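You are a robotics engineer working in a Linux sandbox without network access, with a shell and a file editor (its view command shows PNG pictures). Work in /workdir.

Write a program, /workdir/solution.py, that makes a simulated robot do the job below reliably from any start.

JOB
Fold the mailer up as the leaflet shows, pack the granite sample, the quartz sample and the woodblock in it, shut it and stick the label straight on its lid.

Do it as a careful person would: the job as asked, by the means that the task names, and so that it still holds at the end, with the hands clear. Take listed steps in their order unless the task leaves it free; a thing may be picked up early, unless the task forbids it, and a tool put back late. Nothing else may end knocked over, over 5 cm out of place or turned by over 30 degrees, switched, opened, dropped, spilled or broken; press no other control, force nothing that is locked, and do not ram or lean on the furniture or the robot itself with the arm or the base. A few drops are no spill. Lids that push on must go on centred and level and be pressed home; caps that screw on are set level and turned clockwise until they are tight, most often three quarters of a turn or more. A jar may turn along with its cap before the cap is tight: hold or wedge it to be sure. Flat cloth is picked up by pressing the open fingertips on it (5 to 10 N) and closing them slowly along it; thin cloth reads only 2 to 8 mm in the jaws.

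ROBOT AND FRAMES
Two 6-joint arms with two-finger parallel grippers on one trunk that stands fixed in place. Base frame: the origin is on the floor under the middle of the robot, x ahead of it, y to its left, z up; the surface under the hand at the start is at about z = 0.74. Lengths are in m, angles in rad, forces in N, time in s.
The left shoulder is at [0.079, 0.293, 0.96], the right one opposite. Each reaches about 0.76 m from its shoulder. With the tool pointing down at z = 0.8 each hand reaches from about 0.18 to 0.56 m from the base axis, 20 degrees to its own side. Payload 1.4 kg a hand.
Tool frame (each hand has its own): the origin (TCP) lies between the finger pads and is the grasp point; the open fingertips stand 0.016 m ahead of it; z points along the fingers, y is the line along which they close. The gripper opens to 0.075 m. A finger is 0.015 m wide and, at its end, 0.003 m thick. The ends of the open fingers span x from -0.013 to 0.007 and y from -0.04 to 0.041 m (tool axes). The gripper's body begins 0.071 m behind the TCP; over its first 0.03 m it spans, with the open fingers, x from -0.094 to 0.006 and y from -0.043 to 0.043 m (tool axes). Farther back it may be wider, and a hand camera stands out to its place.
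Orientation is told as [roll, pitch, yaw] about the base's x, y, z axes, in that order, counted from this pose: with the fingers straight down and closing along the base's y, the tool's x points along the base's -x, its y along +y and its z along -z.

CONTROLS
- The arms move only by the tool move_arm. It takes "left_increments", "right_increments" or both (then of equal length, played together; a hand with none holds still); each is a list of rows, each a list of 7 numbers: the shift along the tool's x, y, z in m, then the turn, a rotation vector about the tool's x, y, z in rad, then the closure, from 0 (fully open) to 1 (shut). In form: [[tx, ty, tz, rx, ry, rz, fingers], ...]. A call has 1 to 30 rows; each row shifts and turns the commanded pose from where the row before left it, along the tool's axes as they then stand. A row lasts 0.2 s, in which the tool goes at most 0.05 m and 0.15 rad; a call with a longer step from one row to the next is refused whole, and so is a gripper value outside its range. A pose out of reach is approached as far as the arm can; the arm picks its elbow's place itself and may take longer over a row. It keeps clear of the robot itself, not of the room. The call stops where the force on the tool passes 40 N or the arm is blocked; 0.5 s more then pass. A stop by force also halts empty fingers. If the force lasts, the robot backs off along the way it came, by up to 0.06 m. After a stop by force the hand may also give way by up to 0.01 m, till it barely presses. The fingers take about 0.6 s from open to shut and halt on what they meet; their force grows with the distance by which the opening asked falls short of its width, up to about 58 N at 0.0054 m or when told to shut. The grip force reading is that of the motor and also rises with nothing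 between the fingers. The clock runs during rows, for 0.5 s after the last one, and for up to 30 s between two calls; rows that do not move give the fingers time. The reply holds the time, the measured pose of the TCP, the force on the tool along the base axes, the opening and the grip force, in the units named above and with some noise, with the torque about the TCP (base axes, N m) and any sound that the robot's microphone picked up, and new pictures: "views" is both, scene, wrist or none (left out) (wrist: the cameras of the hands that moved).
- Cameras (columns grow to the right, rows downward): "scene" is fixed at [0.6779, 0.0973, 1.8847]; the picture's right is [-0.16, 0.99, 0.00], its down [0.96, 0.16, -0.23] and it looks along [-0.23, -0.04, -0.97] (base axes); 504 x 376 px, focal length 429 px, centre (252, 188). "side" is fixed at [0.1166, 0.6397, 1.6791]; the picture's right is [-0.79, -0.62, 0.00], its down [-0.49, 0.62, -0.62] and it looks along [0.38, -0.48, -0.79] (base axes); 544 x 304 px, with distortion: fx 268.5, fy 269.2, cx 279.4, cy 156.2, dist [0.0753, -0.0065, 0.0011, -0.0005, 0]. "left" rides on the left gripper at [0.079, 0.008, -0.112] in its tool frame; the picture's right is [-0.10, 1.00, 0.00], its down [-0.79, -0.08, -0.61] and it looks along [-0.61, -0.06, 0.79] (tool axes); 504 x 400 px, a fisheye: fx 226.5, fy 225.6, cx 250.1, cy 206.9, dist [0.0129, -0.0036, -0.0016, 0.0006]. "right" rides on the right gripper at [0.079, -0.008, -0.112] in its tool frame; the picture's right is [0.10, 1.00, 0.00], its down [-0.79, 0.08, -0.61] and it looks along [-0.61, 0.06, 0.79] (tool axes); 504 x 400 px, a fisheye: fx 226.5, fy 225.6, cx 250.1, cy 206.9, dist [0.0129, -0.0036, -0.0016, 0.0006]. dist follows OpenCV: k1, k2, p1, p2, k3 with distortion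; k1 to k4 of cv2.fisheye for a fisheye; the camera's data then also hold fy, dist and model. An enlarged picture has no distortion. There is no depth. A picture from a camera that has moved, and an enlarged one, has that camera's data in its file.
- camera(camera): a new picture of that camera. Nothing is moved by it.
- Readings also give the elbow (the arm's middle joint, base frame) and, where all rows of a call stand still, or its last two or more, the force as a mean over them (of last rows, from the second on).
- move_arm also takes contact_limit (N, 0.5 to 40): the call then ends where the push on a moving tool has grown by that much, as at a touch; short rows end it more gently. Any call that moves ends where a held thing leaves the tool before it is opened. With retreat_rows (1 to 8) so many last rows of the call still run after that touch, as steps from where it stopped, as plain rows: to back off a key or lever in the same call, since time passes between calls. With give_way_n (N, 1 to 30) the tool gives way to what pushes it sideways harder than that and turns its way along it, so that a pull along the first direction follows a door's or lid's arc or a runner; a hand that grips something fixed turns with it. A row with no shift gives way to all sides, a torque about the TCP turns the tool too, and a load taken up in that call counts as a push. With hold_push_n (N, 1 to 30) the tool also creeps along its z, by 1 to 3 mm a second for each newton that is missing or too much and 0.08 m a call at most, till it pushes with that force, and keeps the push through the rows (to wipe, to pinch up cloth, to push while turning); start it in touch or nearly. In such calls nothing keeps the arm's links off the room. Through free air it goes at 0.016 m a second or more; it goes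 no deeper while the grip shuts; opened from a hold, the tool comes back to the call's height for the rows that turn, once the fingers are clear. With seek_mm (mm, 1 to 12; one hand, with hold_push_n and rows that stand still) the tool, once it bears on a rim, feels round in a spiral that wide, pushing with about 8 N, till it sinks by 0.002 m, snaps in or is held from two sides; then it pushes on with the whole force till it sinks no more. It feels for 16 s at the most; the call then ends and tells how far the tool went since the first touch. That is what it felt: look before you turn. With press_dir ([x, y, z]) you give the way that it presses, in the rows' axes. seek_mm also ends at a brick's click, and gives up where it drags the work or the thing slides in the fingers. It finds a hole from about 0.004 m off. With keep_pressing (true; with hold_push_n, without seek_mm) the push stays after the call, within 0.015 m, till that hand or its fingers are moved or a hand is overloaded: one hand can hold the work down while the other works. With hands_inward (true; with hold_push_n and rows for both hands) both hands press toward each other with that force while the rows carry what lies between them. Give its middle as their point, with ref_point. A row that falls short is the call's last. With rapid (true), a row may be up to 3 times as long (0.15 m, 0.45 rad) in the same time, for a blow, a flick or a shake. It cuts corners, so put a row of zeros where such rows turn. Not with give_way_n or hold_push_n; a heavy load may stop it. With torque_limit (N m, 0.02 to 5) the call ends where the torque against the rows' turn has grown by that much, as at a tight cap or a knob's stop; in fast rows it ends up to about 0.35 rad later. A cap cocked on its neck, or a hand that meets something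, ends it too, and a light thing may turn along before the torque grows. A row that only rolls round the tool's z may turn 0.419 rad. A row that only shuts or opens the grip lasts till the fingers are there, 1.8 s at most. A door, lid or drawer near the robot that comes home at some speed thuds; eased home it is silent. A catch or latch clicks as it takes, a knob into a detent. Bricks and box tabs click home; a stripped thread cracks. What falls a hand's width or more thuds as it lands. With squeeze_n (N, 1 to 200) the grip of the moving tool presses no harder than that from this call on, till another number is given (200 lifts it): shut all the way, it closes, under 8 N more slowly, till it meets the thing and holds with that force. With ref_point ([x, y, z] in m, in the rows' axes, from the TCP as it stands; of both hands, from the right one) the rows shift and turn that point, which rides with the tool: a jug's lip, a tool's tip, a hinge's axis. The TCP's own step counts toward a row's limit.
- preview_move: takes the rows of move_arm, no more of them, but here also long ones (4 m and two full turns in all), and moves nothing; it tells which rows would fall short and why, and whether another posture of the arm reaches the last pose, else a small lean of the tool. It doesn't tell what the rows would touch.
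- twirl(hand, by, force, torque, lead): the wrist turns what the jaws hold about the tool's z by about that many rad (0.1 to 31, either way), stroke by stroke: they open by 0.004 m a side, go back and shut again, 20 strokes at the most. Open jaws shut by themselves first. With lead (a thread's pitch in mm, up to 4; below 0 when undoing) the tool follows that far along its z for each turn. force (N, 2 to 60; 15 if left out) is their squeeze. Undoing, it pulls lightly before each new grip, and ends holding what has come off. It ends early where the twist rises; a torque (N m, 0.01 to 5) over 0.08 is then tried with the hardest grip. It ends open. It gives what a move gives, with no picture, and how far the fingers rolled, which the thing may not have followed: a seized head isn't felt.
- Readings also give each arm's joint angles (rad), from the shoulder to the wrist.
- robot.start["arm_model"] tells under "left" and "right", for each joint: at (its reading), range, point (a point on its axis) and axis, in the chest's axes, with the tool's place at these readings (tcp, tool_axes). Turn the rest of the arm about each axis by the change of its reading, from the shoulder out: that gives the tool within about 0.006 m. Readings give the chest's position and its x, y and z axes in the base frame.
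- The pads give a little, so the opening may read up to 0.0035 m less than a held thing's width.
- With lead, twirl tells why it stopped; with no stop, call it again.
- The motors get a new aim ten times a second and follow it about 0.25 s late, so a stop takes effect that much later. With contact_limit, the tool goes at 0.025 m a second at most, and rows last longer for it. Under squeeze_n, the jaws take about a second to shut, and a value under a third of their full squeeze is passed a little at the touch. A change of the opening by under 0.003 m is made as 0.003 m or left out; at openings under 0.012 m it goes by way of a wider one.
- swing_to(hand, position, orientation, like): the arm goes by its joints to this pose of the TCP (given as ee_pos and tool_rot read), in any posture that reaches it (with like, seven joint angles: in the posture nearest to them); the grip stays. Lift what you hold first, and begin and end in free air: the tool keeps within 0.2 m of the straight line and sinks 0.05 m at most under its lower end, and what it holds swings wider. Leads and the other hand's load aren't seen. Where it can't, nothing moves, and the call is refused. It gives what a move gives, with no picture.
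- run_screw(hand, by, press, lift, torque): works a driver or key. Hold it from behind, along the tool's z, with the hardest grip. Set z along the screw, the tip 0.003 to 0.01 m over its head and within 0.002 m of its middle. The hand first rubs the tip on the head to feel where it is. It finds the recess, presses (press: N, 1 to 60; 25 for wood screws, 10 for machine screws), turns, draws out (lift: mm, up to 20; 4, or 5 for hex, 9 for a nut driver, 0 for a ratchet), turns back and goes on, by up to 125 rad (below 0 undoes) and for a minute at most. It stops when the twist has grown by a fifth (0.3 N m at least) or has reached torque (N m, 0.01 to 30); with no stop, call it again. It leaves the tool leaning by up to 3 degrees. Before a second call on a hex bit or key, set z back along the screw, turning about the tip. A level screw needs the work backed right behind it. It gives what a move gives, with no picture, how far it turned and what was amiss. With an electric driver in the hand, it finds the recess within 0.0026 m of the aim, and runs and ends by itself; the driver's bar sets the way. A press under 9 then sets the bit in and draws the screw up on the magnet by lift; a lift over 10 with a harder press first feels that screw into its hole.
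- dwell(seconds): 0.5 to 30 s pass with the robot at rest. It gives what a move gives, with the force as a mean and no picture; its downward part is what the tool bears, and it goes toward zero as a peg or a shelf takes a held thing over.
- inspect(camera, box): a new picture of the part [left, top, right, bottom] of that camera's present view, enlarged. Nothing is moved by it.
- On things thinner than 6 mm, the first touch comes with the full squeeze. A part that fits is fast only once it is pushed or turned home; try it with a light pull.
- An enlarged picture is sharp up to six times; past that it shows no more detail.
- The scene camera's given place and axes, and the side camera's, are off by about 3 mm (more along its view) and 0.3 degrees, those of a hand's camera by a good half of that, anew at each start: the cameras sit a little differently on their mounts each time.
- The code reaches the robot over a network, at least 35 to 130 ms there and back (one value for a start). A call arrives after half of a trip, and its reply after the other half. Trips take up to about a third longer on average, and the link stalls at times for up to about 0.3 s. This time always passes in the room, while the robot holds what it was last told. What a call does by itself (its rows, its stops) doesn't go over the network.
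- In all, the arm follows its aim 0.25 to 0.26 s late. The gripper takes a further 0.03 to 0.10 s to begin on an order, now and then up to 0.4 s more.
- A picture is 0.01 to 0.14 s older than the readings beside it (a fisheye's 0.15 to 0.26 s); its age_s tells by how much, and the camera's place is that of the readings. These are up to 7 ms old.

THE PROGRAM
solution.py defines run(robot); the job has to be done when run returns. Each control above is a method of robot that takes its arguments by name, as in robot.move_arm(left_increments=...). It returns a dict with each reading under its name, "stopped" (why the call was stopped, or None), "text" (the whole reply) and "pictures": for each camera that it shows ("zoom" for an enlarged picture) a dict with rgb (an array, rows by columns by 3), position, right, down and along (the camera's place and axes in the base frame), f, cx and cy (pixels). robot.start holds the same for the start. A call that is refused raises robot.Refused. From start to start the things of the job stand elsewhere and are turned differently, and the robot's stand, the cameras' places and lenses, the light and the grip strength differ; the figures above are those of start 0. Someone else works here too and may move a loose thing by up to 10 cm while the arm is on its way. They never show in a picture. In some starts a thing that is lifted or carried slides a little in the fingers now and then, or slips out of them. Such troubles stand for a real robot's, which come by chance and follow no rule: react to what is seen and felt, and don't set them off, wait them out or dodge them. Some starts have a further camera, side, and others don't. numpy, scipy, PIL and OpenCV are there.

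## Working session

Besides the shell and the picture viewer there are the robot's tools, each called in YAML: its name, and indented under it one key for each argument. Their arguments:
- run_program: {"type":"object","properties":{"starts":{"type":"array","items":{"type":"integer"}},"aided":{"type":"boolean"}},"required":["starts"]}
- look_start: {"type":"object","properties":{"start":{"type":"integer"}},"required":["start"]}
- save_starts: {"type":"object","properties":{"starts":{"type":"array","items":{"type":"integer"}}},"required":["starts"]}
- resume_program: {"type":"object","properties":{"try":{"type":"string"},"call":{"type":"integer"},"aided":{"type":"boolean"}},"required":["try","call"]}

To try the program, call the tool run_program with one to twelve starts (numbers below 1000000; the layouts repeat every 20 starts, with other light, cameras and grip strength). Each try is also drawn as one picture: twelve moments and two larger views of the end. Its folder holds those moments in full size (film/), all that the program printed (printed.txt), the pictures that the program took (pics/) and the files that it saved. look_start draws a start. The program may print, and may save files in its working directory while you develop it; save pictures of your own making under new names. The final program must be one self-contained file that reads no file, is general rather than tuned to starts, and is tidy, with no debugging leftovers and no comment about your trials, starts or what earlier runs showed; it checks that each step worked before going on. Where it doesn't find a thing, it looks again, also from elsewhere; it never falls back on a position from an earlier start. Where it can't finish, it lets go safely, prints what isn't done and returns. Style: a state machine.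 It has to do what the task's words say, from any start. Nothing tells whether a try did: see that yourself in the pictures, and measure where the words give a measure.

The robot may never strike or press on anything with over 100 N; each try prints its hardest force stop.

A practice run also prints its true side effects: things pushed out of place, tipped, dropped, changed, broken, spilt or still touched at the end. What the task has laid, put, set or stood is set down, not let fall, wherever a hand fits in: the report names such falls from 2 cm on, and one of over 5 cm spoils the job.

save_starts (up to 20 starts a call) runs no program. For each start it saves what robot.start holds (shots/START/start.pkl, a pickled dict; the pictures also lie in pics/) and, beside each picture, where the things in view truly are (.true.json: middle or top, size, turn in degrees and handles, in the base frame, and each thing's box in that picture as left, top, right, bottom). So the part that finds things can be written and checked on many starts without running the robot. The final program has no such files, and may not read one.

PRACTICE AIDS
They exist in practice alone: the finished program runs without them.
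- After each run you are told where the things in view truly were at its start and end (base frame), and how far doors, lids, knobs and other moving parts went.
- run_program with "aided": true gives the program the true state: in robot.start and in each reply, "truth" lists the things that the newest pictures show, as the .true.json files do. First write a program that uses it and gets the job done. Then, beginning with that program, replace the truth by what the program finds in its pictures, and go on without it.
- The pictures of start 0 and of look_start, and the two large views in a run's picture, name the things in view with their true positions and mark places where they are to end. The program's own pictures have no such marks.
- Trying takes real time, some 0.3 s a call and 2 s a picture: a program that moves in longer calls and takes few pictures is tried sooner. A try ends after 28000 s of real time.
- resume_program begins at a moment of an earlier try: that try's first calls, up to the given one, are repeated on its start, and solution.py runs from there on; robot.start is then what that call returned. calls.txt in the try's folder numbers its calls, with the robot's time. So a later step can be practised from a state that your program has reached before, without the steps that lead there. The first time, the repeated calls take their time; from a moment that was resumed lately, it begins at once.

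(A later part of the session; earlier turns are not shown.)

```bash
cd /workdir; cat src/a_kin.py src/b_cam.py src/c_model.py src/d_track.py
```

```text
import itertools
import math
import re
from collections import Counter

import cv2
import numpy as np
from scipy.optimize import minimize
from scipy.spatial.distance import cdist
from scipy.spatial.transform import Rotation

DOWN = np.diag([-1.0, 1.0, -1.0])
EX, EY, EZ = np.eye(3)
SIDE = {"left": 1.0, "right": -1.0}
Q_LOW = np.array([-2.58309, -1.53589, 0.03491, -1.53589, 0.03491, -2.05949])
Q_HIGH = np.array([3.01942, 2.05949, 3.05433, 1.53589, 3.10669, 2.05949])
Q_ZERO = np.array([0, 0, math.pi / 2, 0, math.pi / 2, 0])


def merit_of(option):
    return option[0]


def unit(v):
    v = np.asarray(v, float)
    return v / np.linalg.norm(v)


def rot(axis, angle):
    x, y, z = axis
    c, s = math.cos(angle), math.sin(angle)
    k = 1 - c
    return np.array([[c + x * x * k, x * y * k - z * s, x * z * k + y * s],
                     [x * y * k + z * s, c + y * y * k, y * z * k - x * s],
                     [x * z * k - y * s, y * z * k + x * s, c + z * z * k]])


def rotvec(R):
    return Rotation.from_matrix(R).as_rotvec()


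def from_rotvec(v):
    a = np.linalg.norm(v)
    return rot(v / a, a) if a > 1e-12 else np.eye(3)


def from_rpy(rpy):
    return Rotation.from_euler("xyz", rpy).as_matrix() @ DOWN


def to_rpy(R):
    return Rotation.from_matrix(R @ DOWN).as_euler("xyz")


def tool(heading, tilt=0.0, lean=0.0):
    """The tool pointing down with its bulk toward `heading`, tilted back from it and leaning to its right (degrees)."""
    return rot(EZ, math.radians(heading)) @ rot(EY, -math.radians(tilt)) @ rot(EX, math.radians(lean)) @ DOWN


def cos_sin(degrees):
    return math.cos(math.radians(degrees)), math.sin(math.radians(degrees))


def wrap(angle):
    return (angle + math.pi) % (2 * math.pi) - math.pi


def chain(hand, q):
    """Joint points, joint axes and the tool's pose (base frame) for six joint angles."""
    s = SIDE[hand]
    points = np.array([[0.06, 0, 0], [0.08, 0, 0], [0.08, 0, 0.264], [0.325, 0, 0.324],
                       [0.399, 0, 0.324], [0.4343, 0, 0.324], [0.5654, 0, 0.28]])
    axes = np.array([[0, 0, -s], [0, 1, 0], [0, 1, 0], [0, 1, 0], [0, 0, s], [-s, 0, 0]], float)
    R, p = np.eye(3), np.array([0.06, 0.3 * s, 0.96])
    P, A = [], []
    for j in range(6):
        P.append(p)
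        A.append(R @ axes[j])
        R = R @ rot(axes[j], q[j] - Q_ZERO[j])
        p = p + R @ (points[j + 1] - points[j])
    return np.array(P), np.array(A), p, R @ np.array([[0, 0, 1.0], [0, 1, 0], [-1, 0, 0]])


def solve_arm(hand, p, R):
    """The elbow-up joint angles for a tool pose. Out of reach, the elbow comes out bent the wrong way."""
    s = SIDE[hand]
    z = R[:, 2]
    w = p - 0.044 * R[:, 0] - 0.1664 * z - np.array([0.06, 0.3 * s, 0.96])
    turn = math.atan2(w[1], w[0])
    B = rot(EZ, -turn)
    w, z, y = B @ w, B @ z, B @ R[:, 1]
    pitch = math.atan2(-z[2], z[0])
    if pitch < -math.pi / 2:
        pitch += 2 * math.pi
    swing = math.asin(max(-1.0, min(1.0, z[1])))
    y = (rot(EY, pitch) @ rot(EZ, swing)).T @ y
    roll = math.atan2(y[2], y[1])
    x, h = w[0] - 0.02 - 0.074 * math.cos(pitch), w[2] + 0.074 * math.sin(pitch)
    upper, fore, d = 0.264, math.hypot(0.245, 0.06), math.hypot(x, h)
    c = (d * d - upper * upper - fore * fore) / (2 * upper * fore)
    bend = math.acos(max(c, -1)) if c < 1 else 1 - c
    q2 = math.atan2(x, h) - math.atan2(fore * math.sin(bend), upper + fore * math.cos(bend))
    q3 = bend + math.atan2(0.06, 0.245)
    q4 = pitch - q2 - (q3 - math.pi / 2)
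    return np.array([-s * turn, q2, q3, q4, math.pi / 2 + s * swing, -s * roll])


def margin(hand, p, R, offsets=0.0):
    """How far (rad) the nearest joint stays from its stop at this pose; below 0 it is out of reach."""
    q = solve_arm(hand, p, R)
    return float(min((q - offsets - Q_LOW).min(), (Q_HIGH - q + offsets).min(), q[2] - 0.3))


class Picture:
    """One camera picture with its projection."""

    def __init__(self, data):
        self.rgb = np.asarray(data["rgb"])
        self.position = np.array(data["position"], float)
        self.axes = np.array([data["right"], data["down"], data["along"]], float)
        self.f = np.array([data["f"], data.get("fy", data["f"])], float)
        self.centre = np.array([data["cx"], data["cy"]], float) - 0.5
        self.dist = np.array(data.get("dist", [0] * 5), float)
        self.model = data.get("model", "pinhole")

    def project(self, points):
        c = (np.asarray(points, float) - self.position) @ self.axes.T
        x, y, z = c[..., 0], c[..., 1], c[..., 2]
        k = self.dist
        if self.model == "fisheye":
            r = np.maximum(np.hypot(x, y), 1e-9)
            t = np.arctan2(r, z)
            t2 = t * t
            s = t * (1 + t2 * (k[0] + t2 * (k[1] + t2 * (k[2] + t2 * k[3])))) / r
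            x, y = x * s, y * s
        else:
            z = np.maximum(z, 1e-3)
            x, y = x / z, y / z
            r2 = np.minimum(x * x + y * y, 4.0)
            s = 1 + r2 * (k[0] + r2 * (k[1] + r2 * k[4]))
            x, y = (x * s + 2 * k[2] * x * y + k[3] * (r2 + 2 * x * x),
                    y * s + 2 * k[3] * x * y + k[2] * (r2 + 2 * y * y))
        return np.stack([x, y], -1) * self.f + self.centre

    def rays(self, pixels):
        n = (np.asarray(pixels, float).reshape(-1, 2) - self.centre) / self.f
        k = self.dist
        if self.model == "fisheye":
            d = np.maximum(np.hypot(n[:, 0], n[:, 1]), 1e-9)
            t = d.copy()
            for _ in range(8):
                t2 = t * t
                t = d / (1 + t2 * (k[0] + t2 * (k[1] + t2 * (k[2] + t2 * k[3]))))
            c = np.c_[n * (np.sin(t) / d)[:, None], np.cos(t)]
        else:
            n = cv2.undistortPoints(n[:, None], np.eye(3), k)[:, 0]
            c = np.c_[n, np.ones(len(n))]
        return c @ self.axes

    def on_level(self, pixels, z):
        r = self.rays(pixels)
        return self.position + r * ((z - self.position[2]) / r[:, 2])[:, None]

    def sample(self, points, image=None):
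        uv = self.project(points).astype(np.float32)
        return cv2.remap(self.rgb if image is None else image, uv[..., 0], uv[..., 1], cv2.INTER_LINEAR)

MM = 0.001
TABLE = 0.74
CARD = 3.0


def mirrored(half):
    return half + [(-u, v) for u, v in half[::-1] if u]


def cut_pattern():
    """The blank's panels: parent, a point on the crease, the way out from it, and the outline (mm, lying flat).

    u runs to the mailer's right, v from its front wall to its lid. Left and right are those of a person before it."""
    ear = [(99.8, 62.5), (151, 62.5), (155, 66.5), (155, 104), (130, 118.5), (99.8, 120.5)]
    panels = {
        "floor": (None, (0, 0), (0, 0), mirrored([(103.3, -59), (103.3, 59)])),
        "front": ("floor", (0, -59), (0, -1),
                  mirrored([(0, -111), (5.5, -112.5), (9.5, -116.5), (11, -122), (99.8, -122), (99.8, -59)])),
        "back": ("floor", (0, 59), (0, 1), mirrored([(99.8, 59), (99.8, 122)])),
        "lid": ("back", (0, 122), (0, 1), mirrored([(92, 122), (92, 236.4)])),
        "tuck": ("lid", (0, 236.4), (0, 1),
                 mirrored([(87.5, 236.4), (87.5, 272), (86, 280), (81, 287.5), (74, 292.5), (65, 294)]))}
    for side, s in (("left", -1), ("right", 1)):
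        for name, parent, outline in (
                ("front ear", "front", [(u, -v) for u, v in ear]),
                ("back ear", "back", ear),
                ("outer", "floor", [(103.3, -59), (110, -60.5), (166.3, -60.5), (166.3, 60.5), (110, 60.5), (103.3, 59)]),
                ("top", side + " outer", [(166.3, -56.5), (173.2, -56.5), (173.2, 56.5), (166.3, 56.5)]),
                ("inner", side + " top", [(173.2, -56.5), (234.5, -53.5), (234.5, -42), (237.5, -41), (237.5, -21),
                                          (234.5, -20), (234.5, 20), (237.5, 21), (237.5, 41), (234.5, 42),
                                          (234.5, 53.5), (173.2, 56.5)]),
                ("wing", "lid", [(92, 125), (100, 126.5), (110, 131), (120, 139), (130, 150), (138, 161),
                                 (146.5, 174), (146.5, 211.5), (92, 230)])):
            panels[side + " " + name] = (parent, (s * outline[0][0], 0), (s, 0), [(s * u, v) for u, v in outline])
    return panels


PANELS = cut_pattern()
NAMES = list(PANELS)
SLOTS = [[(a * u, b * v) for u, v in ((94.5, 18.5), (94.5, 43.5), (99.2, 43.5), (99.2, 18.5))]
         for a in (-1, 1) for b in (-1, 1)]


def pattern_map():
    """The flat blank as a picture of panel numbers, four pixels to the millimetre."""
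    image = np.full((1800, 2000), 255, np.uint8)
    for number, outline in [(i, PANELS[n][3]) for i, n in enumerate(NAMES)] + [(255, s) for s in SLOTS]:
        cv2.fillPoly(image, [np.round((np.array(outline) + (250, 140)) * 4).astype(np.int32)], number)
    return image


PATTERN = pattern_map()


def panel_at(uv):
    """The number of the panel at these places (mm) of the flat blank, 255 beside it."""
    ij = np.clip(np.nan_to_num(np.round((uv + (250, 140)) * 4)), 0, (1999, 1799)).astype(int)
    return PATTERN[ij[..., 1], ij[..., 0]]


def rim_samples(spacing=3.0):
    """Points along every panel's outline: panel number, place (mm) and outward direction."""
    out = []
    for number, outline in [(i, PANELS[n][3]) for i, n in enumerate(NAMES)] + [(0, s) for s in SLOTS]:
        corners = np.array(outline, float)
        for a, b in zip(corners, np.roll(corners, -1, 0)):
            length = np.linalg.norm(b - a)
            normal = np.array([b[1] - a[1], a[0] - b[0]]) / length
            if panel_at((a + b) / 2 - 0.8 * normal) != number:
                normal = -normal
            count = int(length / spacing - 0.4)
            out += [(number, *(a + (b - a) * (k + 1) / (count + 1)), *normal) for k in range(count)]
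    out = np.array(out)
    return out[:, 0].astype(int), out[:, 1:3], out[:, 3:5]


RIM_PANEL, RIM_PLACE, RIM_OUT = rim_samples()
FACE_PLACE = np.array([uv for uv in itertools.product(range(-230, 231, 20), range(-114, 294, 20)) if panel_at(np.array(uv)) != 255])
FACE_PANEL = panel_at(FACE_PLACE)


def lineage(name):
    return [] if name == "floor" else lineage(PANELS[name][0]) + [name]


class Mailer:
    """Where the mailer's floor lies and how far (degrees) each panel is folded."""

    def __init__(self, p, R, angles=None):
        self.p, self.R = np.array(p, float), np.array(R, float)
        self.angles = dict.fromkeys(NAMES[1:], 0.0)
        self.angles.update(angles or {})

    @classmethod
    def lying(cls, x, y, yaw, angles=None):
        return cls((x, y, TABLE), rot(EZ, yaw), angles)

    @property
    def yaw(self):
        return math.atan2(self.R[1, 0], self.R[0, 0])

    def folded(self, angles):
        return Mailer(self.p, self.R, {**self.angles, **angles})

    def at(self, u, v, z):
        return self.p + self.R @ np.array([u, v, z]) * MM

    def frames(self):
        """For each panel the turn and shift that take its flat middle plane (m) into the base frame."""
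        frames = {"floor": (self.R, self.at(0, 0, CARD / 2))}
        for name in NAMES[1:]:
            parent, crease, out, _ = PANELS[name]
            R, p = frames[parent]
            turned = R @ rot((out[1], -out[0], 0), math.radians(self.angles[name]))
            frames[name] = (turned, p + (R - turned)[:, :2] @ crease * MM)
        return frames

    def carried(self, panels, places):
        """Where these places of the flat blank (panel numbers, mm) now are, and their panels' axes."""
        R, p = (np.array(column)[panels] for column in zip(*self.frames().values()))
        return p + np.einsum("nij,nj->ni", R[:, :, :2], places) * MM, R

    def covers(self, origin, rays):
        """Which panel each ray meets first (255 for none), and after what length."""
        nearest, depth = np.full(len(rays), 255), np.full(len(rays), np.inf)
        for number, (R, p) in enumerate(self.frames().values()):
            o, d = (origin - p) @ R / MM, rays @ R
            length = -o[2] / np.where(np.abs(d[:, 2]) < 1e-9, 1e-9, d[:, 2])
            hit = (panel_at(o[:2] + length[:, None] * d[:, :2]) == number) & (length > 0) & (length * MM < depth)
            nearest[hit], depth[hit] = number, length[hit] * MM
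        return nearest, depth

WARMTH_GAP = 0.73


class View(Picture):
    """A picture with its pixels sorted into card (tone near 1) and table (tone near 0)."""

    def __init__(self, data):
        super().__init__(data)
        smooth = cv2.GaussianBlur(self.rgb.astype(np.float32), (0, 0), 0.9)
        warmth = np.log((smooth[..., 0] + 4) / (smooth[..., 2] + 4))
        levels = np.arange(-0.7, 1.0, 0.01)
        counts = np.histogram(warmth[smooth.max(-1) > 35], np.r_[levels, 1.0])[0].astype(np.float32)
        counts = np.sqrt(cv2.GaussianBlur(counts[None], (0, 0), 4)[0] + 1)
        table = levels[15 + np.argmax(counts[15:75] * counts[88:148])]
        self.red = smooth[..., 0]
        self.tone = ((warmth - table) / WARMTH_GAP).astype(np.float32)
        self.tone[smooth.max(-1) < 14] = 0.5

    def read(self, image, pixels, outside=0.5):
        pixels = pixels.astype(np.float32)
        return cv2.remap(image, pixels[..., 0], pixels[..., 1], cv2.INTER_LINEAR, borderValue=outside)


def outline_points(view, mailer):
    """The points of the mailer's outline in this view: panel, place, pixel, and the picture's outward direction.

    Of a standing panel that is seen edge-on, the outer face makes the outline."""
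    middle, R = mailer.carried(RIM_PANEL, RIM_PLACE)
    out, normal = np.einsum("nij,nj->ni", R[:, :, :2], RIM_OUT), R[:, :, 2]
    rim, sight = np.cross(normal, out), middle - view.position
    sight /= np.linalg.norm(sight, axis=1)[:, None]
    facing = (normal * sight).sum(1)
    edge_on = (np.abs(facing) <= 0.15) & (np.abs(normal[:, 2]) < 0.5) & (np.abs((rim * sight).sum(1)) < 0.7)
    face = normal * np.sign(np.where(edge_on, (normal * (middle - mailer.p)).sum(1), -facing))[:, None]
    points = middle + face * CARD / 2 * MM
    out[edge_on], middle[edge_on] = face[edge_on], points[edge_on]
    pixels = view.project(points)
    along = view.project(points + rim * MM) - pixels
    across = along[:, ::-1] * (1, -1) / np.maximum(np.linalg.norm(along, axis=1), 1e-9)[:, None]
    across *= np.sign(((view.project(points + out * MM) - pixels) * across).sum(1))[:, None]
    height, width = view.red.shape
    keep = ((np.abs(facing) > 0.15) | edge_on) & (sight @ view.axes[2] > 0.3)
    keep &= ((pixels > 4) & (pixels < (width - 5, height - 5))).all(1)
    for beyond in (1.0, 3.2):
        keep[keep] = mailer.covers(view.position, middle[keep] + out[keep] * beyond * MM - view.position)[0] == 255
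    return RIM_PANEL[keep], points[keep], pixels[keep], across[keep]


def find_edges(view, pixels, across, reach):
    """How far (px) outward from each pixel the card gives way to the table or the floor; nan where it does not."""
    steps = np.arange(-reach - 4, reach + 8.0)
    line = pixels[:, None] + across[:, None] * steps[:, None]
    red, tone = view.read(view.red, line, 0), view.read(view.tone, line)
    n = len(steps) - 11
    drop = (red[:, 2:n + 4] - red[:, 4:n + 6]) / (red[:, 1:n + 3] + 10)
    before, here, after = drop[:, :-2], drop[:, 1:-1], drop[:, 2:]
    beyond = np.min([tone[:, 4 + k:4 + k + n] for k in range(1, 7)], 0)
    table = (beyond < 0.25) | ((beyond < 0.62) & (red[:, 10:10 + n] > 0.5 * red[:, 2:2 + n]))
    good = (here >= before) & (here > after) & (here > 0.07) & (tone[:, 2:2 + n] > 0.72) & table
    place = steps[4:4 + n] + 0.5 * (before - after) / np.minimum(before - 2 * here + after, -1e-6)
    best = np.argmax(np.where(good, here / (1 + np.abs(place) / reach) ** 2, 0), 1)
    rows = np.arange(len(pixels))
    return np.where(good[rows, best], place[rows, best], np.nan)


def fit_mailer(view, guess, doubt, loose=None, reaches=(24, 16, 10, 6, 4, 3, 3)):
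    """Lays the mailer's outline on the picture's.

    doubt: the covariance of the guess's shift and turn; loose: how unsure some creases are (degrees).
    Returns the mailer, what the picture tells of its pose (6 x 6) and how many points of the outline agree."""
    loose = loose or {}
    prior = np.diag(np.r_[np.zeros(6), 1 / np.radians(list(loose.values())) ** 2])
    prior[:6, :6] = np.linalg.inv(doubt)
    x, mailer, told, agreeing = np.zeros(len(prior)), guess, np.zeros_like(prior), 0
    for reach in reaches:
        panel, points, pixels, across = outline_points(view, mailer)
        miss = find_edges(view, pixels, across, reach) if len(pixels) else np.zeros(0)
        seen = np.isfinite(miss)
        if seen.sum() < 12:
            return guess, np.zeros((6, 6)), 0
        panel, points, pixels, across, miss = panel[seen], points[seen], pixels[seen], across[seen], miss[seen]
        slope = np.stack([((view.project(points + e * 1e-5) - pixels) * across).sum(1) / 1e-5 for e in np.eye(3)], 1)
        J = [*slope.T, *np.cross(points - mailer.p, slope).T]
        frames = mailer.frames()
        for name in loose:
            (R, p), (_, crease, out, _) = frames[name], PANELS[name]
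            carried = np.array([name in lineage(n) for n in NAMES])[panel]
            J.append(carried * (np.cross(points - p - R[:, :2] @ crease * MM, slope) @ R @ (out[1], -out[0], 0)))
        J, step = np.array(J).T, np.zeros(len(x))
        for scale in np.geomspace(reach, max(reach / 6, 0.7), 5):
            weight = 1 / (1 + ((miss - J @ step) / scale) ** 2) ** 2
            told = J.T @ (J * weight[:, None]) / (2 * scale) ** 2
            step = np.linalg.solve(told + prior, J.T @ (weight * miss) / (2 * scale) ** 2 - prior @ x)
        x += step
        turn = from_rotvec(x[3:6])
        mailer = Mailer(guess.p + x[:3], turn @ guess.R,
                        {**guess.angles, **{n: guess.angles[n] + math.degrees(a) for n, a in zip(loose, x[6:])}})
        agreeing = int((np.abs(miss - J @ step) < 1.2).sum())
    if loose:
        told = told[:6, :6] - told[:6, 6:] @ np.linalg.solve((told + prior)[6:, 6:], told[6:, :6])
    return mailer, told, agreeing


def gainsaying(view, mailer):
    """How many points just inside the mailer's outline fall on bare table."""
    points = mailer.carried(RIM_PANEL, RIM_PLACE - 4 * RIM_OUT)[0]
    return int((view.read(view.tone, view.project(points)) < 0.15).sum())


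def search_near(view, guess, far=0.12, turn=0.6):
    """The mailer, folded as guessed, moved to where it covers the most card and the least table."""
    evidence = cv2.GaussianBlur((view.tone > 0.7).astype(np.float32) - (view.tone < 0.25), (0, 0), 2)
    for count, share in ((21, 1), (9, 0.12)):
        points, steps = guess.carried(FACE_PANEL, FACE_PLACE)[0] - guess.p, np.linspace(-share, share, count)
        places = guess.p + far * np.array(list(itertools.product(steps, steps, [0])))
        scores = [view.read(evidence, view.project(places[:, None] + points @ rot(EZ, a).T), 0).sum(1) for a in turn * steps]
        k, i = np.unravel_index(np.argmax(scores), np.shape(scores))
        guess = Mailer(places[i], rot(EZ, turn * steps[k]) @ guess.R, guess.angles)
    return guess


def table_map(view, image, low, high, cell, z=TABLE, outside=0.5):
    """The picture laid out on a level plane: rows run along x, columns along y."""
    x, y = np.meshgrid(np.arange(low[0], high[0], cell), np.arange(low[1], high[1], cell), indexing="ij")
    return view.read(image, view.project(np.stack([x, y, np.full_like(x, z)], -1)), outside)


def search_blank(view):
    """The flat blank anywhere on the table, or None."""
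    cell, low, half = 0.005, np.array([-0.1, -0.6]), 0.32
    tone = table_map(view, view.tone, low, (1.0, 0.85), cell)
    evidence = (tone > 0.7).astype(np.float32) - (tone < 0.3)
    offsets = np.stack(np.meshgrid(*[np.arange(-half, half + 1e-6, cell)] * 2, indexing="ij"), -1) / MM
    best = (-np.inf,)
    for yaw in np.radians(np.arange(0, 360, 4)):
        inside = (panel_at(offsets @ rot(EZ, yaw)[:2, :2]) != 255).astype(np.float32)
        score = cv2.matchTemplate(evidence, 2 * inside - cv2.dilate(inside, np.ones((9, 9))), cv2.TM_CCORR)
        _, top, _, (j, i) = cv2.minMaxLoc(score)
        best = max(best, (top / inside.sum(), *(low + half + np.array([i, j]) * cell), yaw))
    mailer, _, agreeing = fit_mailer(view, Mailer.lying(*best[1:]), lying_doubt(0.01, 0.06), reaches=(6, 4, 3, 3))
    return Mailer.lying(*mailer.p[:2], mailer.yaw) if best[0] > 0.6 and agreeing > 120 else None


def lying_doubt(shift, turn):
    return np.diag([shift, shift, 1e-5, 1e-5, 1e-5, turn]) ** 2


def near_edge(view):
    """The x of the table's edge before the robot."""
    cell, first = 0.001, 0.12
    tone = np.clip(table_map(view, view.tone, (first, -0.45), (0.42, 0.5), cell), -0.1, 0.45)
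    step = np.percentile(tone[:-8] - tone[8:], 55, axis=1)
    weight = np.maximum(step - 0.6 * step.max(), 0) * (np.abs(np.arange(len(step)) - step.argmax()) < 10)
    return first + cell * (4 + weight @ np.arange(len(step)) / weight.sum())
```

```bash
cd /workdir; cat src/d_u_things.py src/g_x_arrange.py
```

```text
BLOCK = np.array([0.072, 0.04, 0.018])
LABEL = np.array([0.08, 0.06, 0.0])
FEEDER = np.array([0.118, 0.12, 0.075])
LABEL_LEVEL = TABLE + FEEDER[2]
CELL, LOW, HIGH = 0.004, np.array([0.0, -0.8]), np.array([1.0, 0.9])


def ahead_of(pose):
    """The direction of a pose on the table, which is x, y and the heading (rad) of the thing's length."""
    return np.array([math.cos(pose[2]), math.sin(pose[2]), 0])


class Box:
    """An upright box."""

    def __init__(self, pose, size, foot=TABLE):
        self.half, self.R = np.array(size) / 2, rot(EZ, pose[2])
        self.middle = np.array([pose[0], pose[1], foot + self.half[2]])

    @property
    def corners(self):
        return self.middle + (np.array(list(itertools.product((-1, 1), repeat=3))) * self.half) @ self.R.T

    def distance(self, points):
        beyond = np.abs((points - self.middle) @ self.R) - self.half
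        return np.linalg.norm(np.maximum(beyond, 0), axis=-1) + np.minimum(beyond.max(-1), 0)


def feeder_boxes(label):
    """The feeder's body, and the label that stands out from it."""
    return [Box(label + 0.043 * ahead_of(label), FEEDER), Box(label, (0.08, 0.1, 0.006), LABEL_LEVEL - 0.005)]


def paint(image, pixels, value):
    """Fills the convex hull of these pixels."""
    hull = cv2.convexHull(np.round(np.clip(pixels, -2000, 4000) * 16).astype(np.int32))
    return cv2.fillConvexPoly(image, hull, value, cv2.LINE_AA, 4)


def strangeness(view, mailer, boxes):
    """For each pixel: 1 where it is not table, -1 where it is, and 0 on the mailer and the boxes."""
    known = np.zeros(view.tone.shape, np.uint8)
    for number, (R, p) in enumerate(mailer.frames().values()):
        paint(known, view.project(p + RIM_PLACE[RIM_PANEL == number] @ R[:, :2].T * MM), 1)
    for box in boxes:
        paint(known, view.project(box.corners), 1)
    return np.clip((view.tone - 0.22) / 0.12, -1, 1) * (1 - cv2.dilate(known, np.ones((3, 3))))


def whiteness(view):
    """For each pixel: 1 where it is white, -1 where it is as dark as the table."""
    grey = cv2.GaussianBlur(view.rgb.astype(np.float32), (0, 0), 0.7).mean(-1)
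    level = grey / np.median(grey[view.tone < 0.15]) if (view.tone < 0.15).any() else 0 * grey
    return np.where(view.tone < 0.7, np.clip((level - 1.5) / 0.4, -1, 1), -1).astype(np.float32)


def best_places(layers, stencils, turns):
    """For each cell of the table's map, how well the stencils fit their layers there at best, and at what turn."""
    offsets = np.stack(np.meshgrid(*[np.arange(-32, 33) * CELL] * 2, indexing="ij"), -1)
    scores = np.array([sum(cv2.filter2D(layer, -1, stencil.astype(np.float32))
                           for layer, stencil in zip(layers, stencils(offsets @ rot(EZ, turn)[:2, :2]))) for turn in turns])
    return scores.max(0), turns[scores.argmax(0)]


def patch(offsets, size, hole=(0, 0)):
    """A rectangle's stencil, which takes the mean."""
    inside = (np.abs(offsets) <= np.array(size[:2]) / 2).all(-1) & ~(np.abs(offsets) < np.array(hole[:2]) / 2).all(-1)
    return inside / inside.sum()


def peak(score, turn):
    i, j = np.unravel_index(score.argmax(), score.shape)
    return np.array([*(LOW + np.array([i, j]) * CELL), turn[i, j]])


def fit_box(view, evidence, guess, size, foot=TABLE):
    """Lays a box's outline on the evidence (1 for it, -1 against). Returns its pose and how well it stands out."""
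    def covered(pose, size=size):
        return paint(np.zeros(evidence.shape, np.uint8), view.project(Box(pose, size, foot).corners), 255)

    steps = np.array([[0, 0, 0], [0.006, 0, 0], [0, 0.006, 0], [0, 0, 0.15]])
    for _ in range(2):
        guess = minimize(lambda pose: -np.vdot(covered(pose), evidence) / 255, guess, method="Nelder-Mead",
                         options=dict(initial_simplex=guess + steps, xatol=0.002, fatol=0.5, maxfev=120)).x
    inside, around = covered(guess) > 127, covered(guess, size + (0.024, 0.024, 0)) > 127
    if not inside.any():
        return guess, 0.0
    return guess, (evidence[inside].mean() - evidence[around & ~inside].sum() / max((around & ~inside).sum(), 1)) / 2


def search_label(view):
    """The white label on its dark feeder, which stands free on the table; roughly, or None."""
    white = whiteness(view)
    dark, table = (view.tone > 0.13) & (view.tone < 0.36) & (white < -0.99), view.tone < 0.13
    layers = [table_map(view, image.astype(np.float32), LOW, HIGH, CELL, LABEL_LEVEL, 0) for image in (white, dark, table)]
    score, turn = best_places(layers, lambda o: (patch(o, LABEL), patch(o - (0.07, 0), (0.05, 0.11)),
                                                 2 * patch(o - (0.025, 0), (0.2, 0.2), (0.18, 0.17))),
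                              np.radians(np.arange(0, 360, 8)))
    return peak(score, turn) if score.max() > 2.4 else None


def fit_label(view, guess, level=LABEL_LEVEL):
    """The label's pose and how well it stands out; its print is painted over first."""
    width = np.linalg.norm(np.subtract(*view.project(np.r_[guess[:2], level] + [(0, 0, 0), (0.008, 0, 0)])))
    white = cv2.morphologyEx(whiteness(view), cv2.MORPH_CLOSE, disc(width / 2))
    return fit_box(view, white, guess, LABEL, level)


def disc(radius):
    return cv2.getStructuringElement(cv2.MORPH_ELLIPSE, (2 * round(radius) + 1,) * 2)


def bulky(layer):
    """The cells of a map that belong to things much larger than a sample."""
    strange = (layer > 0.1).astype(np.uint8)
    return cv2.dilate(cv2.morphologyEx(strange, cv2.MORPH_OPEN, disc(0.044 / CELL)), disc(0.024 / CELL)) * strange > 0


def search_blocks(view, evidence, edge, count):
    """The poses of up to so many samples on the table."""
    layer = table_map(view, evidence, LOW, HIGH, CELL, TABLE + BLOCK[2] / 2)
    layer[bulky(layer)] = 0
    score, turn = best_places([layer], lambda o: [patch(o, BLOCK) - patch(o, BLOCK + 0.032, BLOCK + 0.012)],
                              np.radians(np.arange(0, 180, 12)))
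    score[:round((edge - LOW[0]) / CELL)], found = 0, []
    while len(found) < count and score.max() > 1.2:
        guess = peak(score, turn)
        paint(score, (Box(guess, BLOCK + 0.03).corners[:, 1::-1] - LOW[::-1]) / CELL, 0)
        block, clearness = fit_box(view, evidence, guess, BLOCK)
        if clearness > 0.5:
            found.append(block)
    return found


class Ground:
    """A map of the table that tells how far a place is from the cells marked on it."""

    def __init__(self, marked, outlines=()):
        marked = marked.astype(np.uint8) * 255
        for points in outlines:
            paint(marked, (points[:, 1::-1] - LOW[::-1]) / CELL, 255)
        away = [cv2.distanceTransform(cells.astype(np.uint8), cv2.DIST_L2, 5) for cells in (marked < 128, marked >= 128)]
        self.distances = (away[0] - away[1]) * CELL

    def room(self, points):
        cells = np.round((np.asarray(points)[..., :2] - LOW) / CELL).astype(int)
        cells = np.clip(cells, 0, np.array(self.distances.shape) - 1)
        return self.distances[cells[..., 0], cells[..., 1]]


STRAIGHT = -math.pi / 2
RIM = RIM_PLACE[::7] * MM


def room_taken(marks, widths):
    """Points (m) all over the room that the hands take low beside the mailer, which is so wide (mm) at these v."""
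    return np.array([(u, v) for v in sweep(marks[0], marks[-1], 10)
                     for u in np.linspace(-1, 1, 17) * np.interp(v, marks, widths)]) * MM


ROOM_TO_BEND = room_taken((-140, -50, -40, 75, 80, 160), (215, 205, 283, 307, 212, 219))
ROOM_TO_FOLD = room_taken((-140, -50, -40, 20, 30, 140), (145, 145, 235, 235, 150, 150))
ROOM_TO_PRY = room_taken((-30, 30), (262, 262))


def laid_out(points, mailer):
    return mailer.p[:2] + points @ mailer.R[:2, :2].T


def hub_of(mailer):
    """The pose of the flat blank's middle."""
    return np.r_[mailer.at(0, 47, 0)[:2], mailer.yaw]


def around_hub(hub, angles=None):
    return Mailer.lying(*(hub[:2] - rot(EZ, hub[2])[:2, 1] * 47 * MM), hub[2], angles)


class Arranging(Bench):
    """The states that find everything and bring the blank to where it can be folded. Each returns the next one's name."""

    def survey(self):
        self.mailer = next(filter(None, map(search_blank, self.views())), None)
        if self.mailer is None:
            raise Trouble("the blank is not to be seen")
        return "calibrate"

    def calibrate(self):
        scene, shots = self.look_over(self.mailer.at(0, 47, 0), 0.33)[1], []
        for hand, s in SIDE.items():
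            x, y, _ = self.mailer.at(0, 47, 0) - SHOULDER[hand]
            bearing = np.clip(-s * math.degrees(math.atan2(y, x)), 0, 42)
            for swing, heading, tilt, lean, far, z in (
                    (-10, -40, 10, 0, 0.32, 0.84), (0, -15, 30, -20, 0.46, 0.81), (5, 15, 10, 18, 0.38, 0.80),
                    (-10, 60, 30, 0, 0.41, 0.81), (16, 60, 8, -15, 0.35, 0.80), (0, 10, 20, 0, 0.33, 0.84)):
                out = np.array(cos_sin(-s * (bearing + swing))) * min(far, math.hypot(x, y) + 0.04)
                pose = tool(-s * (bearing + swing + heading), tilt, -s * lean)
                self.rig.go({hand: [dict(at=np.r_[SHOULDER[hand][:2] + out, z], tool=pose, gap=0.0)]}, rest=2)
                shots.append((hand, *self.rig.snap(hand)))
            self.park(hand)
        self.mailer, used = self.rig.calibrate(shots, scene, self.mailer)
        if used < 3:
            raise Trouble("the hand cameras do not find the blank")
        self.edge, before = near_edge(self.rig.place_scene(self.rig.scene)), self.mailer
        self.observe()
        if misplacement(self.mailer, before) > 1.5:
            raise Trouble("the blank has been moved meanwhile")
        return "plan"

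    def look_over(self, around=None, half=0.3):
        """The scene with both arms swung aside, and an enlarged part of it if a place is given."""
        self.park(*SIDE)
        self.rig.go({hand: [dict(at=np.array([0.12, 0.52 * s, 0.93]), tool=tool(72 * s))] for hand, s in SIDE.items()}, rest=1)
        views = [self.rig.overview()] + ([] if around is None else [self.rig.overview(around, half)])
        self.park(*SIDE)
        return views

    def views(self):
        """Pictures of the table, as many as are asked for: the scene with the arms in two places, then the hands' own."""
        yield self.look_over()[0]
        yield self.rig.overview()
        for y, (hand, s) in itertools.product((0.33, 0.05), SIDE.items()):
            self.rig.go({hand: [dict(at=np.array([0.3, y * s, 0.98]), tool=tool(0, 5), gap=0.0)]}, rest=2)
            view = self.rig.look(hand)
            self.park(hand)
            yield view

    def take_stock(self):
        """Finds the feeder, the samples that are still outside, and the free part of the table."""
        for_label, for_blocks, for_table = itertools.tee(self.views(), 3)
        self.label = next((fit_label(view, label)[0] for view in for_label if (label := search_label(view)) is not None), None)
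        if self.label is None:
            raise Trouble("the label is not to be seen")
        self.feeder, self.blocks = feeder_boxes(self.label), []
        while len(self.blocks) < len(self.berths) and (view := next(for_blocks, None)):
            for block in search_blocks(view, strangeness(view, self.mailer, self.feeder), self.edge, len(self.berths)):
                if len(self.others(block)) == len(self.blocks) < len(self.berths):
                    self.blocks.append(block)
        view = next(for_table)
        taken = bulky(table_map(view, strangeness(view, self.mailer, self.feeder), LOW, HIGH, CELL))
        taken[:round((self.edge + 0.05 - LOW[0]) / CELL)] = False
        taken[:round((0.1 - LOW[0]) / CELL)] = True
        self.taken = taken
        self.ground = Ground(taken, [box.corners for box in self.feeder])

    def best_place(self, points, xs, ys, turns=(0,)):
        """The mailer's pose nearest to the handiest one at which these points stay clear of everything fixed."""
        def cost(x, y, turn):
            room = self.ground.room(laid_out(points, Mailer.lying(x, y, STRAIGHT + turn))).min()
            return 30 * max(0.02 - room, 0) + abs(y - 0.05) + 2 * abs(x - xs[0]) + 0.5 * abs(turn)

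        x, y, turn = min(itertools.product(xs, ys, turns), key=lambda pose: cost(*pose))
        return Mailer.lying(x, y, STRAIGHT + turn)

    def route(self, goal):
        """The poses, one for each stroke, by which the blank gets to the goal clear of everything fixed."""
        start, end, options = hub_of(self.mailer), hub_of(goal), []
        for turn in wrap(end[2] - start[2]) + np.array([0, -2, 2]) * math.pi:
            if abs(turn) < 4.2:
                last = np.r_[end[:2], start[2] + turn]
                options += [[start, last]] + [
                    [start, *(np.array([x, y, start[2] + share * turn]) for share in shares), last]
                    for x in np.arange(self.edge + 0.14, 0.51, 0.02) for y in np.arange(-0.1, 0.26, 0.02)
                    for shares in ((0,), (0.5,), (1,), (0, 1))]

        def strokes(legs):
            return np.concatenate([legs[:1]] + [np.linspace(a, b, 1 + math.ceil(max(
                abs(b[2] - a[2]) / 0.56, np.linalg.norm(b[:2] - a[:2]) / 0.13, 0.1)))[1:] for a, b in zip(legs, legs[1:])])

        def cost(hubs):
            fine = np.linspace(hubs[:-1], hubs[1:], 6)[1:].reshape(-1, 3)
            spots = (fine[:, 0] + 1j * fine[:, 1])[:, None] + np.exp(1j * fine[:, 2:]) * ((RIM - (0, 47 * MM)) @ (1, 1j))
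            room = self.ground.room(np.stack([spots.real, spots.imag], -1)).min(1)
            overhang = np.maximum(self.edge - 0.05 - spots.real.min(1), 0)
            return (10 * np.maximum(0.02 - room, 0) + overhang).sum() + 0.1 * len(hubs) + np.abs(np.diff(hubs[:, :2], axis=0)).sum()

        return [around_hub(hub) for hub in min(map(strokes, options), key=cost)[1:]]

    def plan(self):
        """Chooses where the walls and ears are bent, where all the rest is done, and the way there."""
        self.observe()
        self.take_stock()
        if len(self.blocks) < len(self.berths):
            raise Trouble("a sample is not to be seen")
        lanes = np.arange(0, 0.095, 0.01)
        self.last_place = self.best_place(np.r_[RIM, ROOM_TO_FOLD], [0.395], lanes)
        depths = [self.edge + 0.11 if 0.11 < x - self.edge < 0.14 else x for x in (0.395, 0.382, 0.37)]
        self.middle_place = self.best_place(np.r_[RIM, ROOM_TO_BEND], depths, np.arange(0, 0.165, 0.01), (0, -0.07, -0.14))
        if self.middle_place.p[1] <= lanes[-1] and abs(self.middle_place.yaw - STRAIGHT) < 0.01 and self.middle_place.p[0] > 0.38:
            self.last_place = self.middle_place
        self.strokes = self.route(self.middle_place)
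        passed = [self.mailer, *self.strokes, self.last_place]
        outlines = [laid_out(RIM, around_hub(hub_of(a) + t * np.r_[hub_of(b)[:2] - hub_of(a)[:2], wrap(b.yaw - a.yaw)]))
                    for a, b in zip(passed, passed[1:]) for t in np.linspace(0, 1, 7)]
        self.zone = Ground(np.zeros_like(self.taken), outlines + [laid_out(ROOM_TO_PRY, self.middle_place)])
        return "clear"

    def clear(self):
        """Slides one sample out of the blank's and the hands' way."""
        in_way = [b for b in self.blocks if self.zone.room(Box(b, BLOCK).corners).min() < 0.006]
        _, block, goal = max((self.better_place(block, self.zone) for block in in_way), key=merit_of, default=(0, None, None))
        if goal is None:
            return "to_middle"
        self.drag(block, goal)
        self.take_stock()
        return "clear"

    def in_the_way(self, block, tray=None):
        """The table and all that stands on it, but for this block."""
        boxes = [Box((0.6, 0, 0), (0.9, 2, 0.1), TABLE - 0.115), *self.feeder] + [Box(b, BLOCK) for b in self.others(block)]
        if tray:
            boxes += [Box((*tray.p[:2], tray.yaw), (0.21, 0.124, 0.068)),
                      Box((*tray.at(0, 59, 0)[:2], tray.yaw), (0.296, 0.024, 0.176), TABLE + 0.062)]
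        return boxes

    def others(self, block):
        return [b for b in self.blocks if np.linalg.norm(b[:2] - block[:2]) > 0.03]

    @staticmethod
    def hand_for(block):
        return "left" if block[1] > 0.05 else "right"

    def grasp_for(self, block, boxes):
        """The best way to take a block by its long sides: its merit, the heading and the tilt."""
        arm, options = self.arms[self.hand_for(block)], []
        for heading in math.degrees(block[2]) + np.array([0, 180]):
            for tilt in (30, 37):
                aims = [dict(at=np.r_[block[:2], TABLE + z], tool=tool(heading, tilt), pad=0, gap=0.07) for z in (0.007, 0.05, 0.1)]
                options.append((min(0.02, *(arm.leeway(aim, boxes) for aim in aims)) - tilt * 1e-4, heading, tilt))
        return max(options)

    def better_place(self, block, zone=None):
        """Where a block can be slid to so that it is out of the zone and easy to take: merit, the block, the place."""
        panels = [p + RIM_PLACE[RIM_PANEL == n] @ R[:, :2].T * MM for n, (R, p) in enumerate(self.mailer.frames().values())]
        ground = Ground(self.taken, [box.corners for box in self.feeder] + [Box(b, BLOCK).corners for b in self.others(block)]
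                        + [points for points in panels if points[:, 2].min() < TABLE + 0.03])
        rim, boxes = Box(block, BLOCK).corners[::2], self.in_the_way(block, self.last_place)
        rim = np.r_[rim, (rim + rim[[1, 3, 0, 2]]) / 2]
        best = (-np.inf, block, None)
        for bearing, far in itertools.product(range(0, 360, 15), np.arange(0.03, 0.25, 0.03)):
            shift = np.array([*cos_sin(bearing), 0]) * far
            room = ground.room(rim + np.outer(np.linspace(0, 1, 9), shift)[:, None]).min(1)
            free = min(room[-1] - 0.012, (rim + shift)[:, 0].min() - self.edge - 0.012, room.min() - min(room[0] - 0.003, 0.008),
                       zone.room(rim + shift).min() - 0.018 if zone else 1)
            if free >= 0 and 0.2 < np.linalg.norm((block + shift - SHOULDER[self.hand_for(block)])[:2]) < 0.56:
                merit = max(self.grasp_for(block + shift, boxes)[0], -0.03) - 0.04 * far + 0.2 * min(room[-1], 0.04)
                best = max(best, (merit, block, block + shift), key=merit_of)
        return best

    def hover(self, hand, spot, height, pose, gap):
        arm = self.arms[hand]
        self.rig.go({hand: [dict(at=np.r_[arm.aim["at"][:2], max(arm.aim["at"][2], TABLE + 0.11)], push=NO_PUSH),
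                            dict(at=np.r_[spot[:2], TABLE + 0.11], tool=pose, gap=gap, pad=0),
                            dict(at=np.r_[spot[:2], TABLE + height])]}, rest=2)

    def sight_block(self, hand, block):
        """The block as the hand's camera finds it from above."""
        view = self.rig.look(hand)
        seen, clearness = fit_box(view, strangeness(view, self.mailer, self.feeder), block, BLOCK)
        if clearness < 0.5 or np.linalg.norm(seen[:2] - block[:2]) > 0.025:
            raise Trouble("the sample no longer lies where it was")
        return seen

    def drag(self, block, goal):
        """Slides a block with the fingertips pressed on its top."""
        hand, boxes = self.hand_for(block), self.in_the_way(block, self.mailer if self.mailer.angles["back"] > 45 else None)
        spots = [np.r_[p[:2], TABLE + z] for p in np.linspace(block, goal, 4) for z in (0.02, 0.1)]
        x, y, _ = (block + goal) / 2 - SHOULDER[hand]

        def merit(swing, tilt):
            pose = tool(math.degrees(math.atan2(y, x)) + swing, tilt)
            room = min(self.arms[hand].leeway(dict(at=at, tool=pose, pad=0, gap=0), boxes) for at in spots)
            return min(room, 0.02) - 1e-4 * tilt - 3e-5 * abs(swing)

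        swing, tilt = max(itertools.product((0, -30, 30, -60, 60), (8, 18, 27, 35, 42)), key=lambda pose: merit(*pose))
        self.hover(hand, block, 0.05, tool(math.degrees(math.atan2(y, x)) + swing, tilt), 0.0)
        start = self.sight_block(hand, block)
        count = math.ceil(np.linalg.norm(goal[:2] - start[:2]) / 0.01)
        self.slide({hand: np.linspace(*(np.r_[p[:2], TABLE + BLOCK[2] + 0.002] for p in (start, goal)), count + 1)})

    def slide(self, paths, press=5.0):
        """Sets fingertips down at the starts of their paths and draws them along; what they lag is made up for."""
        self.rig.go({hand: [dict(at=path[0] + 0.014 * EZ)] for hand, path in paths.items()}, rest=2)
        ways = {}
        for hand, path in paths.items():
            miss = (self.arms[hand].tip - self.arms[hand].aim["at"]) * (1, 1, 0)
            ways[hand] = [dict(at=path[0] - miss, pace=0.004), dict(push=-press * EZ, rows=2)]
            for before, at in zip(path, path[1:]):
                step = at - before
                ways[hand].append(dict(at=at, push=0.55 * press * step / (np.linalg.norm(step) + 0.002) - press * EZ))
        for _ in range(3):
            going = self.rig.move(ways, rest=1)
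            short = {hand: (path[-1] - self.arms[hand].tip) * (1, 1, 0) for hand, path in paths.items()}
            if not going or max(map(np.linalg.norm, short.values())) < 0.004:
                break
            ways = {hand: [dict(at=self.arms[hand].aim["at"] + 1.3 * short[hand], rows=2)] for hand in paths}
        self.note("slid")
        self.rig.go({hand: [dict(at=np.r_[self.arms[hand].tip[:2], path[-1][2]], push=NO_PUSH, rows=2),
                            dict(at=np.r_[self.arms[hand].tip[:2], TABLE + 0.1])] for hand, path in paths.items()}, rest=1)

    def stroke_grips(self, poses):
        """For each hand, the path of a spot on the mailer through these poses and the tool's axes for pressing on it."""
        spots, stances = [(48, 15)], [(0, 8), (20, 8), (20, 0)]
        if self.mailer.angles["right outer"] < 20:
            spots = [(62, 5), (140, 20), (70, 90), (65, 190), (0, 200)]
            stances = [(15, 0), (45, 0), (75, 0), (0, 15), (20, 15)]
        if self.mailer.angles["front"] < 5:
            spots += [(70, -90), (0, -85)]
        paths = [np.array([pose.at(s * u, v, CARD + 1) for pose in poses]) for u, v in spots for s in (-1, 1)]
        options = {hand: [] for hand in SIDE}
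        raised = [points[points[:, 2] > TABLE + 0.02] for points in (
            pose.carried(np.r_[FACE_PANEL, RIM_PANEL], np.r_[FACE_PLACE, RIM_PLACE])[0] for pose in (poses[0], poses[-1]))]
        for (hand, arm), path, (inward, lean) in itertools.product(self.arms.items(), paths, stances):
            far = np.linalg.norm((path - SHOULDER[hand])[:, :2], axis=1).max()
            pose = tool(-inward * SIDE[hand], np.interp(far, (0.36, 0.6), (5, 38)), -lean * SIDE[hand])
            aims = [dict(at=at, tool=pose, pad=0, gap=0) for at in path[[0, len(path) // 2, -1]]]
            room = min(0.02, path[:, 0].min() - self.edge - 0.01, *(arm.leeway(aim, self.feeder) for aim in aims))
            bulks = [arm.bulk(aim) for aim in aims]
            for points, (centres, radii) in zip(raised, bulks[::2]):
                room = (cdist(points, centres) - radii - 0.01).min(initial=room)
            options[hand].append((room - 3e-5 * (inward + 3 * lean) - 0.01 * far, path, pose, bulks))

        def merit(left, right):
            apart = min((cdist(a, b) - ra[:, None] - rb).min() for (a, ra), (b, rb) in zip(left[3], right[3]))
            span = np.linalg.norm(left[1][0] - right[1][0])
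            return min(left[0], right[0], 0.5 * (apart - 0.03), 0.3 * (span - 0.08)) + 0.2 * (left[0] + right[0])

        best = [sorted(found, key=merit_of)[-14:] for found in options.values()]
        return {hand: grip[1:3] for hand, grip in zip(SIDE, max(itertools.product(*best), key=lambda pair: merit(*pair)))}

    def stroke(self, goal):
        """Slides and turns the mailer to a pose close by, with a fingertip of each hand pressed on it.

        The fingertips creep on the card, so they go somewhat farther than the mailer is to."""
        start = hub_of(self.mailer)
        step = np.r_[1.17 * (hub_of(goal) - start)[:2], 1.3 * wrap(goal.yaw - self.mailer.yaw)]
        count = math.ceil(max(abs(step[2]) / 0.05, np.linalg.norm(step[:2]) / 0.01, 3))
        poses = [around_hub(hub, self.mailer.angles) for hub in np.linspace(start, start + step, count + 1)]
        grips, ways = self.stroke_grips(poses), {}
        for hand, (path, pose) in grips.items():
            at = self.arms[hand].aim["at"]
            height = max(at[2], TABLE + 0.1)
            ways[hand] = [dict(at=np.r_[at[:2], height]), dict(at=np.r_[path[0][:2], height], gap=0.0, pad=0, tool=pose)]
        self.rig.go(ways, rest=2)
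        self.observe("right")
        if misplacement(self.mailer, poses[0]) < 2.5:
            self.slide({hand: path for hand, (path, _) in grips.items()}, 11)
            self.mailer = goal.folded(self.mailer.angles)
            self.observe("right")

    def place(self, goal, leeway=1.0):
        """Strokes the mailer to a pose, to within so many times 8 mm and 3 degrees."""
        for strokes in range(5):
            if misplacement(self.mailer, goal) < leeway * (1 if strokes < 2 else 1.6):
                return
            self.stroke(goal)
        if misplacement(self.mailer, goal) > 2.4 * leeway:
            raise Trouble("the mailer does not slide to its place")

    def to_middle(self):
        for goal in self.strokes[:-1]:
            self.place(goal, 4)
        self.place(self.middle_place)
        self.station = self.middle_place
        return "start_front"

    def straighten(self):
        """The work on the front wall may have shifted the blank; it only turns well while its sides lie flat."""
        self.place(self.station, 1.3)
        return "sides"

    def to_last_place(self):
        self.station = self.last_place
        self.place(self.station, 1.6)
        return "nudge_front"
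```

```bash
cd /workdir; for d in runs/067_start*; do awk -v d=$d '/^== /{st=$2} /leant on|was blocked/{print d, st, $0; getline; print "      next:", $0}' $d/log.txt | cut -c1-210; done; echo; for d in runs/066_start* runs/065_start*; do awk -v d=$d '/^== /{st=$2} /leant on/{print d, st, $0}' $d/log.txt | cut -c1-150; done
```

```text
runs/067_start180 tuck    TEXT #290 the left forearm leant on something, up to 5 N
      next: cranked #290 t703 r [ 46  80 173] d[5 2 8] F[-2  4 -2] w2.2/58 l [-64 -59  48] d[ 0  2 -4] F[-1  0 -8] w2.5/58
runs/067_start183 tuck    TEXT #277 the left forearm leant on something, up to 5 N
      next: cranked #277 t694 r [ 46  80 173] d[ 0 -1  9] F[-3  5 -4] w2.2/56 l [-64 -59  48] d[-2 -1 -4] F[ 1 -1 -7] w2.4/56
runs/067_start185 tuck    TEXT #357 the left forearm leant on something, up to 5 N
      next: cranked #357 t820 r [ 46  80 173] d[4 1 9] F[-3  5 -2] w2.0/51 l [-64 -59  48] d[-2  1 -4] F[  0  -1 -10] w2.7/51
runs/067_start187 tuck    TEXT #335 the left forearm leant on something, up to 4 N
      next: cranked #335 t778 r [ 46  80 173] d[2 1 9] F[-1  5 -3] w2.2/58 l [-64 -59  48] d[-1  0 -3] F[ 0 -1 -8] w2.4/58
runs/067_start189 to_middle    TEXT #56 stopped in row 3 (right hand): the arm was blocked (hand on something outside); the commanded pose is now the measured one
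      next: slid
runs/067_start189 to_last_place    TEXT #157 stopped in row 17 (right hand): the arm was blocked (hand on something outside); the commanded pose is now the measured one
      next: slid
runs/067_start192 tuck    TEXT #298 the left forearm leant on something, up to 4 N
      next: cranked #298 t738 r [ 46  80 173] d[ 2  0 10] F[-2  5 -4] w2.1/50 l [-64 -59  48] d[-1  1 -5] F[-1 -1 -8] w2.5/50
runs/067_start195 tuck    TEXT #358 the left forearm leant on something, up to 5 N
      next: cranked #358 t790 r [ 46  80 173] d[ 1  0 11] F[-1  6 -5] w2.2/57 l [-64 -59  48] d[-2  1 -3] F[ 0  0 -9] w2.6/57
runs/067_start197 tuck    TEXT #376 the left forearm leant on something, up to 5 N
      next: cranked #376 t853 r [ 46  80 173] d[1 1 8] F[-2  6 -4] w2.1/60 l [-64 -59  48] d[-2  0 -4] F[ 0  0 -8] w2.5/59
runs/067_start198 to_middle    TEXT #105 stopped in row 18 (right hand): the arm was blocked (hand on something outside); the commanded pose is now the measured one
      next: slid
runs/067_start198 tuck    TEXT #332 the left forearm leant on something, up to 5 N
      next: cranked #332 t772 r [ 46  80 173] d[2 1 5] F[-1  3 -1] w2.0/60 l [-64 -59  48] d[-2 -2 -2] F[  0   0 -10] w2.6/60

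runs/066_start160 tuck    TEXT #424 the left forearm leant on something, up to 4 N
runs/066_start161 tuck    TEXT #396 the left forearm leant on something, up to 5 N
runs/066_start166 to_middle    TEXT #108 the right forearm leant on something, up to 6 N
runs/066_start166 tuck    TEXT #451 the left forearm leant on something, up to 5 N
runs/066_start168 tuck    TEXT #338 the left forearm leant on something, up to 4 N
runs/066_start169 tuck    TEXT #422 the left forearm leant on something, up to 5 N
runs/066_start170 tuck    TEXT #404 the left forearm leant on something, up to 5 N
runs/065_start146 tuck    TEXT #441 the left forearm leant on something, up to 5 N
runs/065_start150 tuck    TEXT #423 the left forearm leant on something, up to 5 N
runs/065_start154 tuck    TEXT #473 the left forearm leant on something, up to 4 N
runs/065_start155 tuck    TEXT #474 the left forearm leant on something, up to 5 N
runs/065_start156 tuck    TEXT #440 the left forearm leant on something, up to 4 N
runs/065_start157 tuck    TEXT #399 the left forearm leant on something, up to 4 N
```

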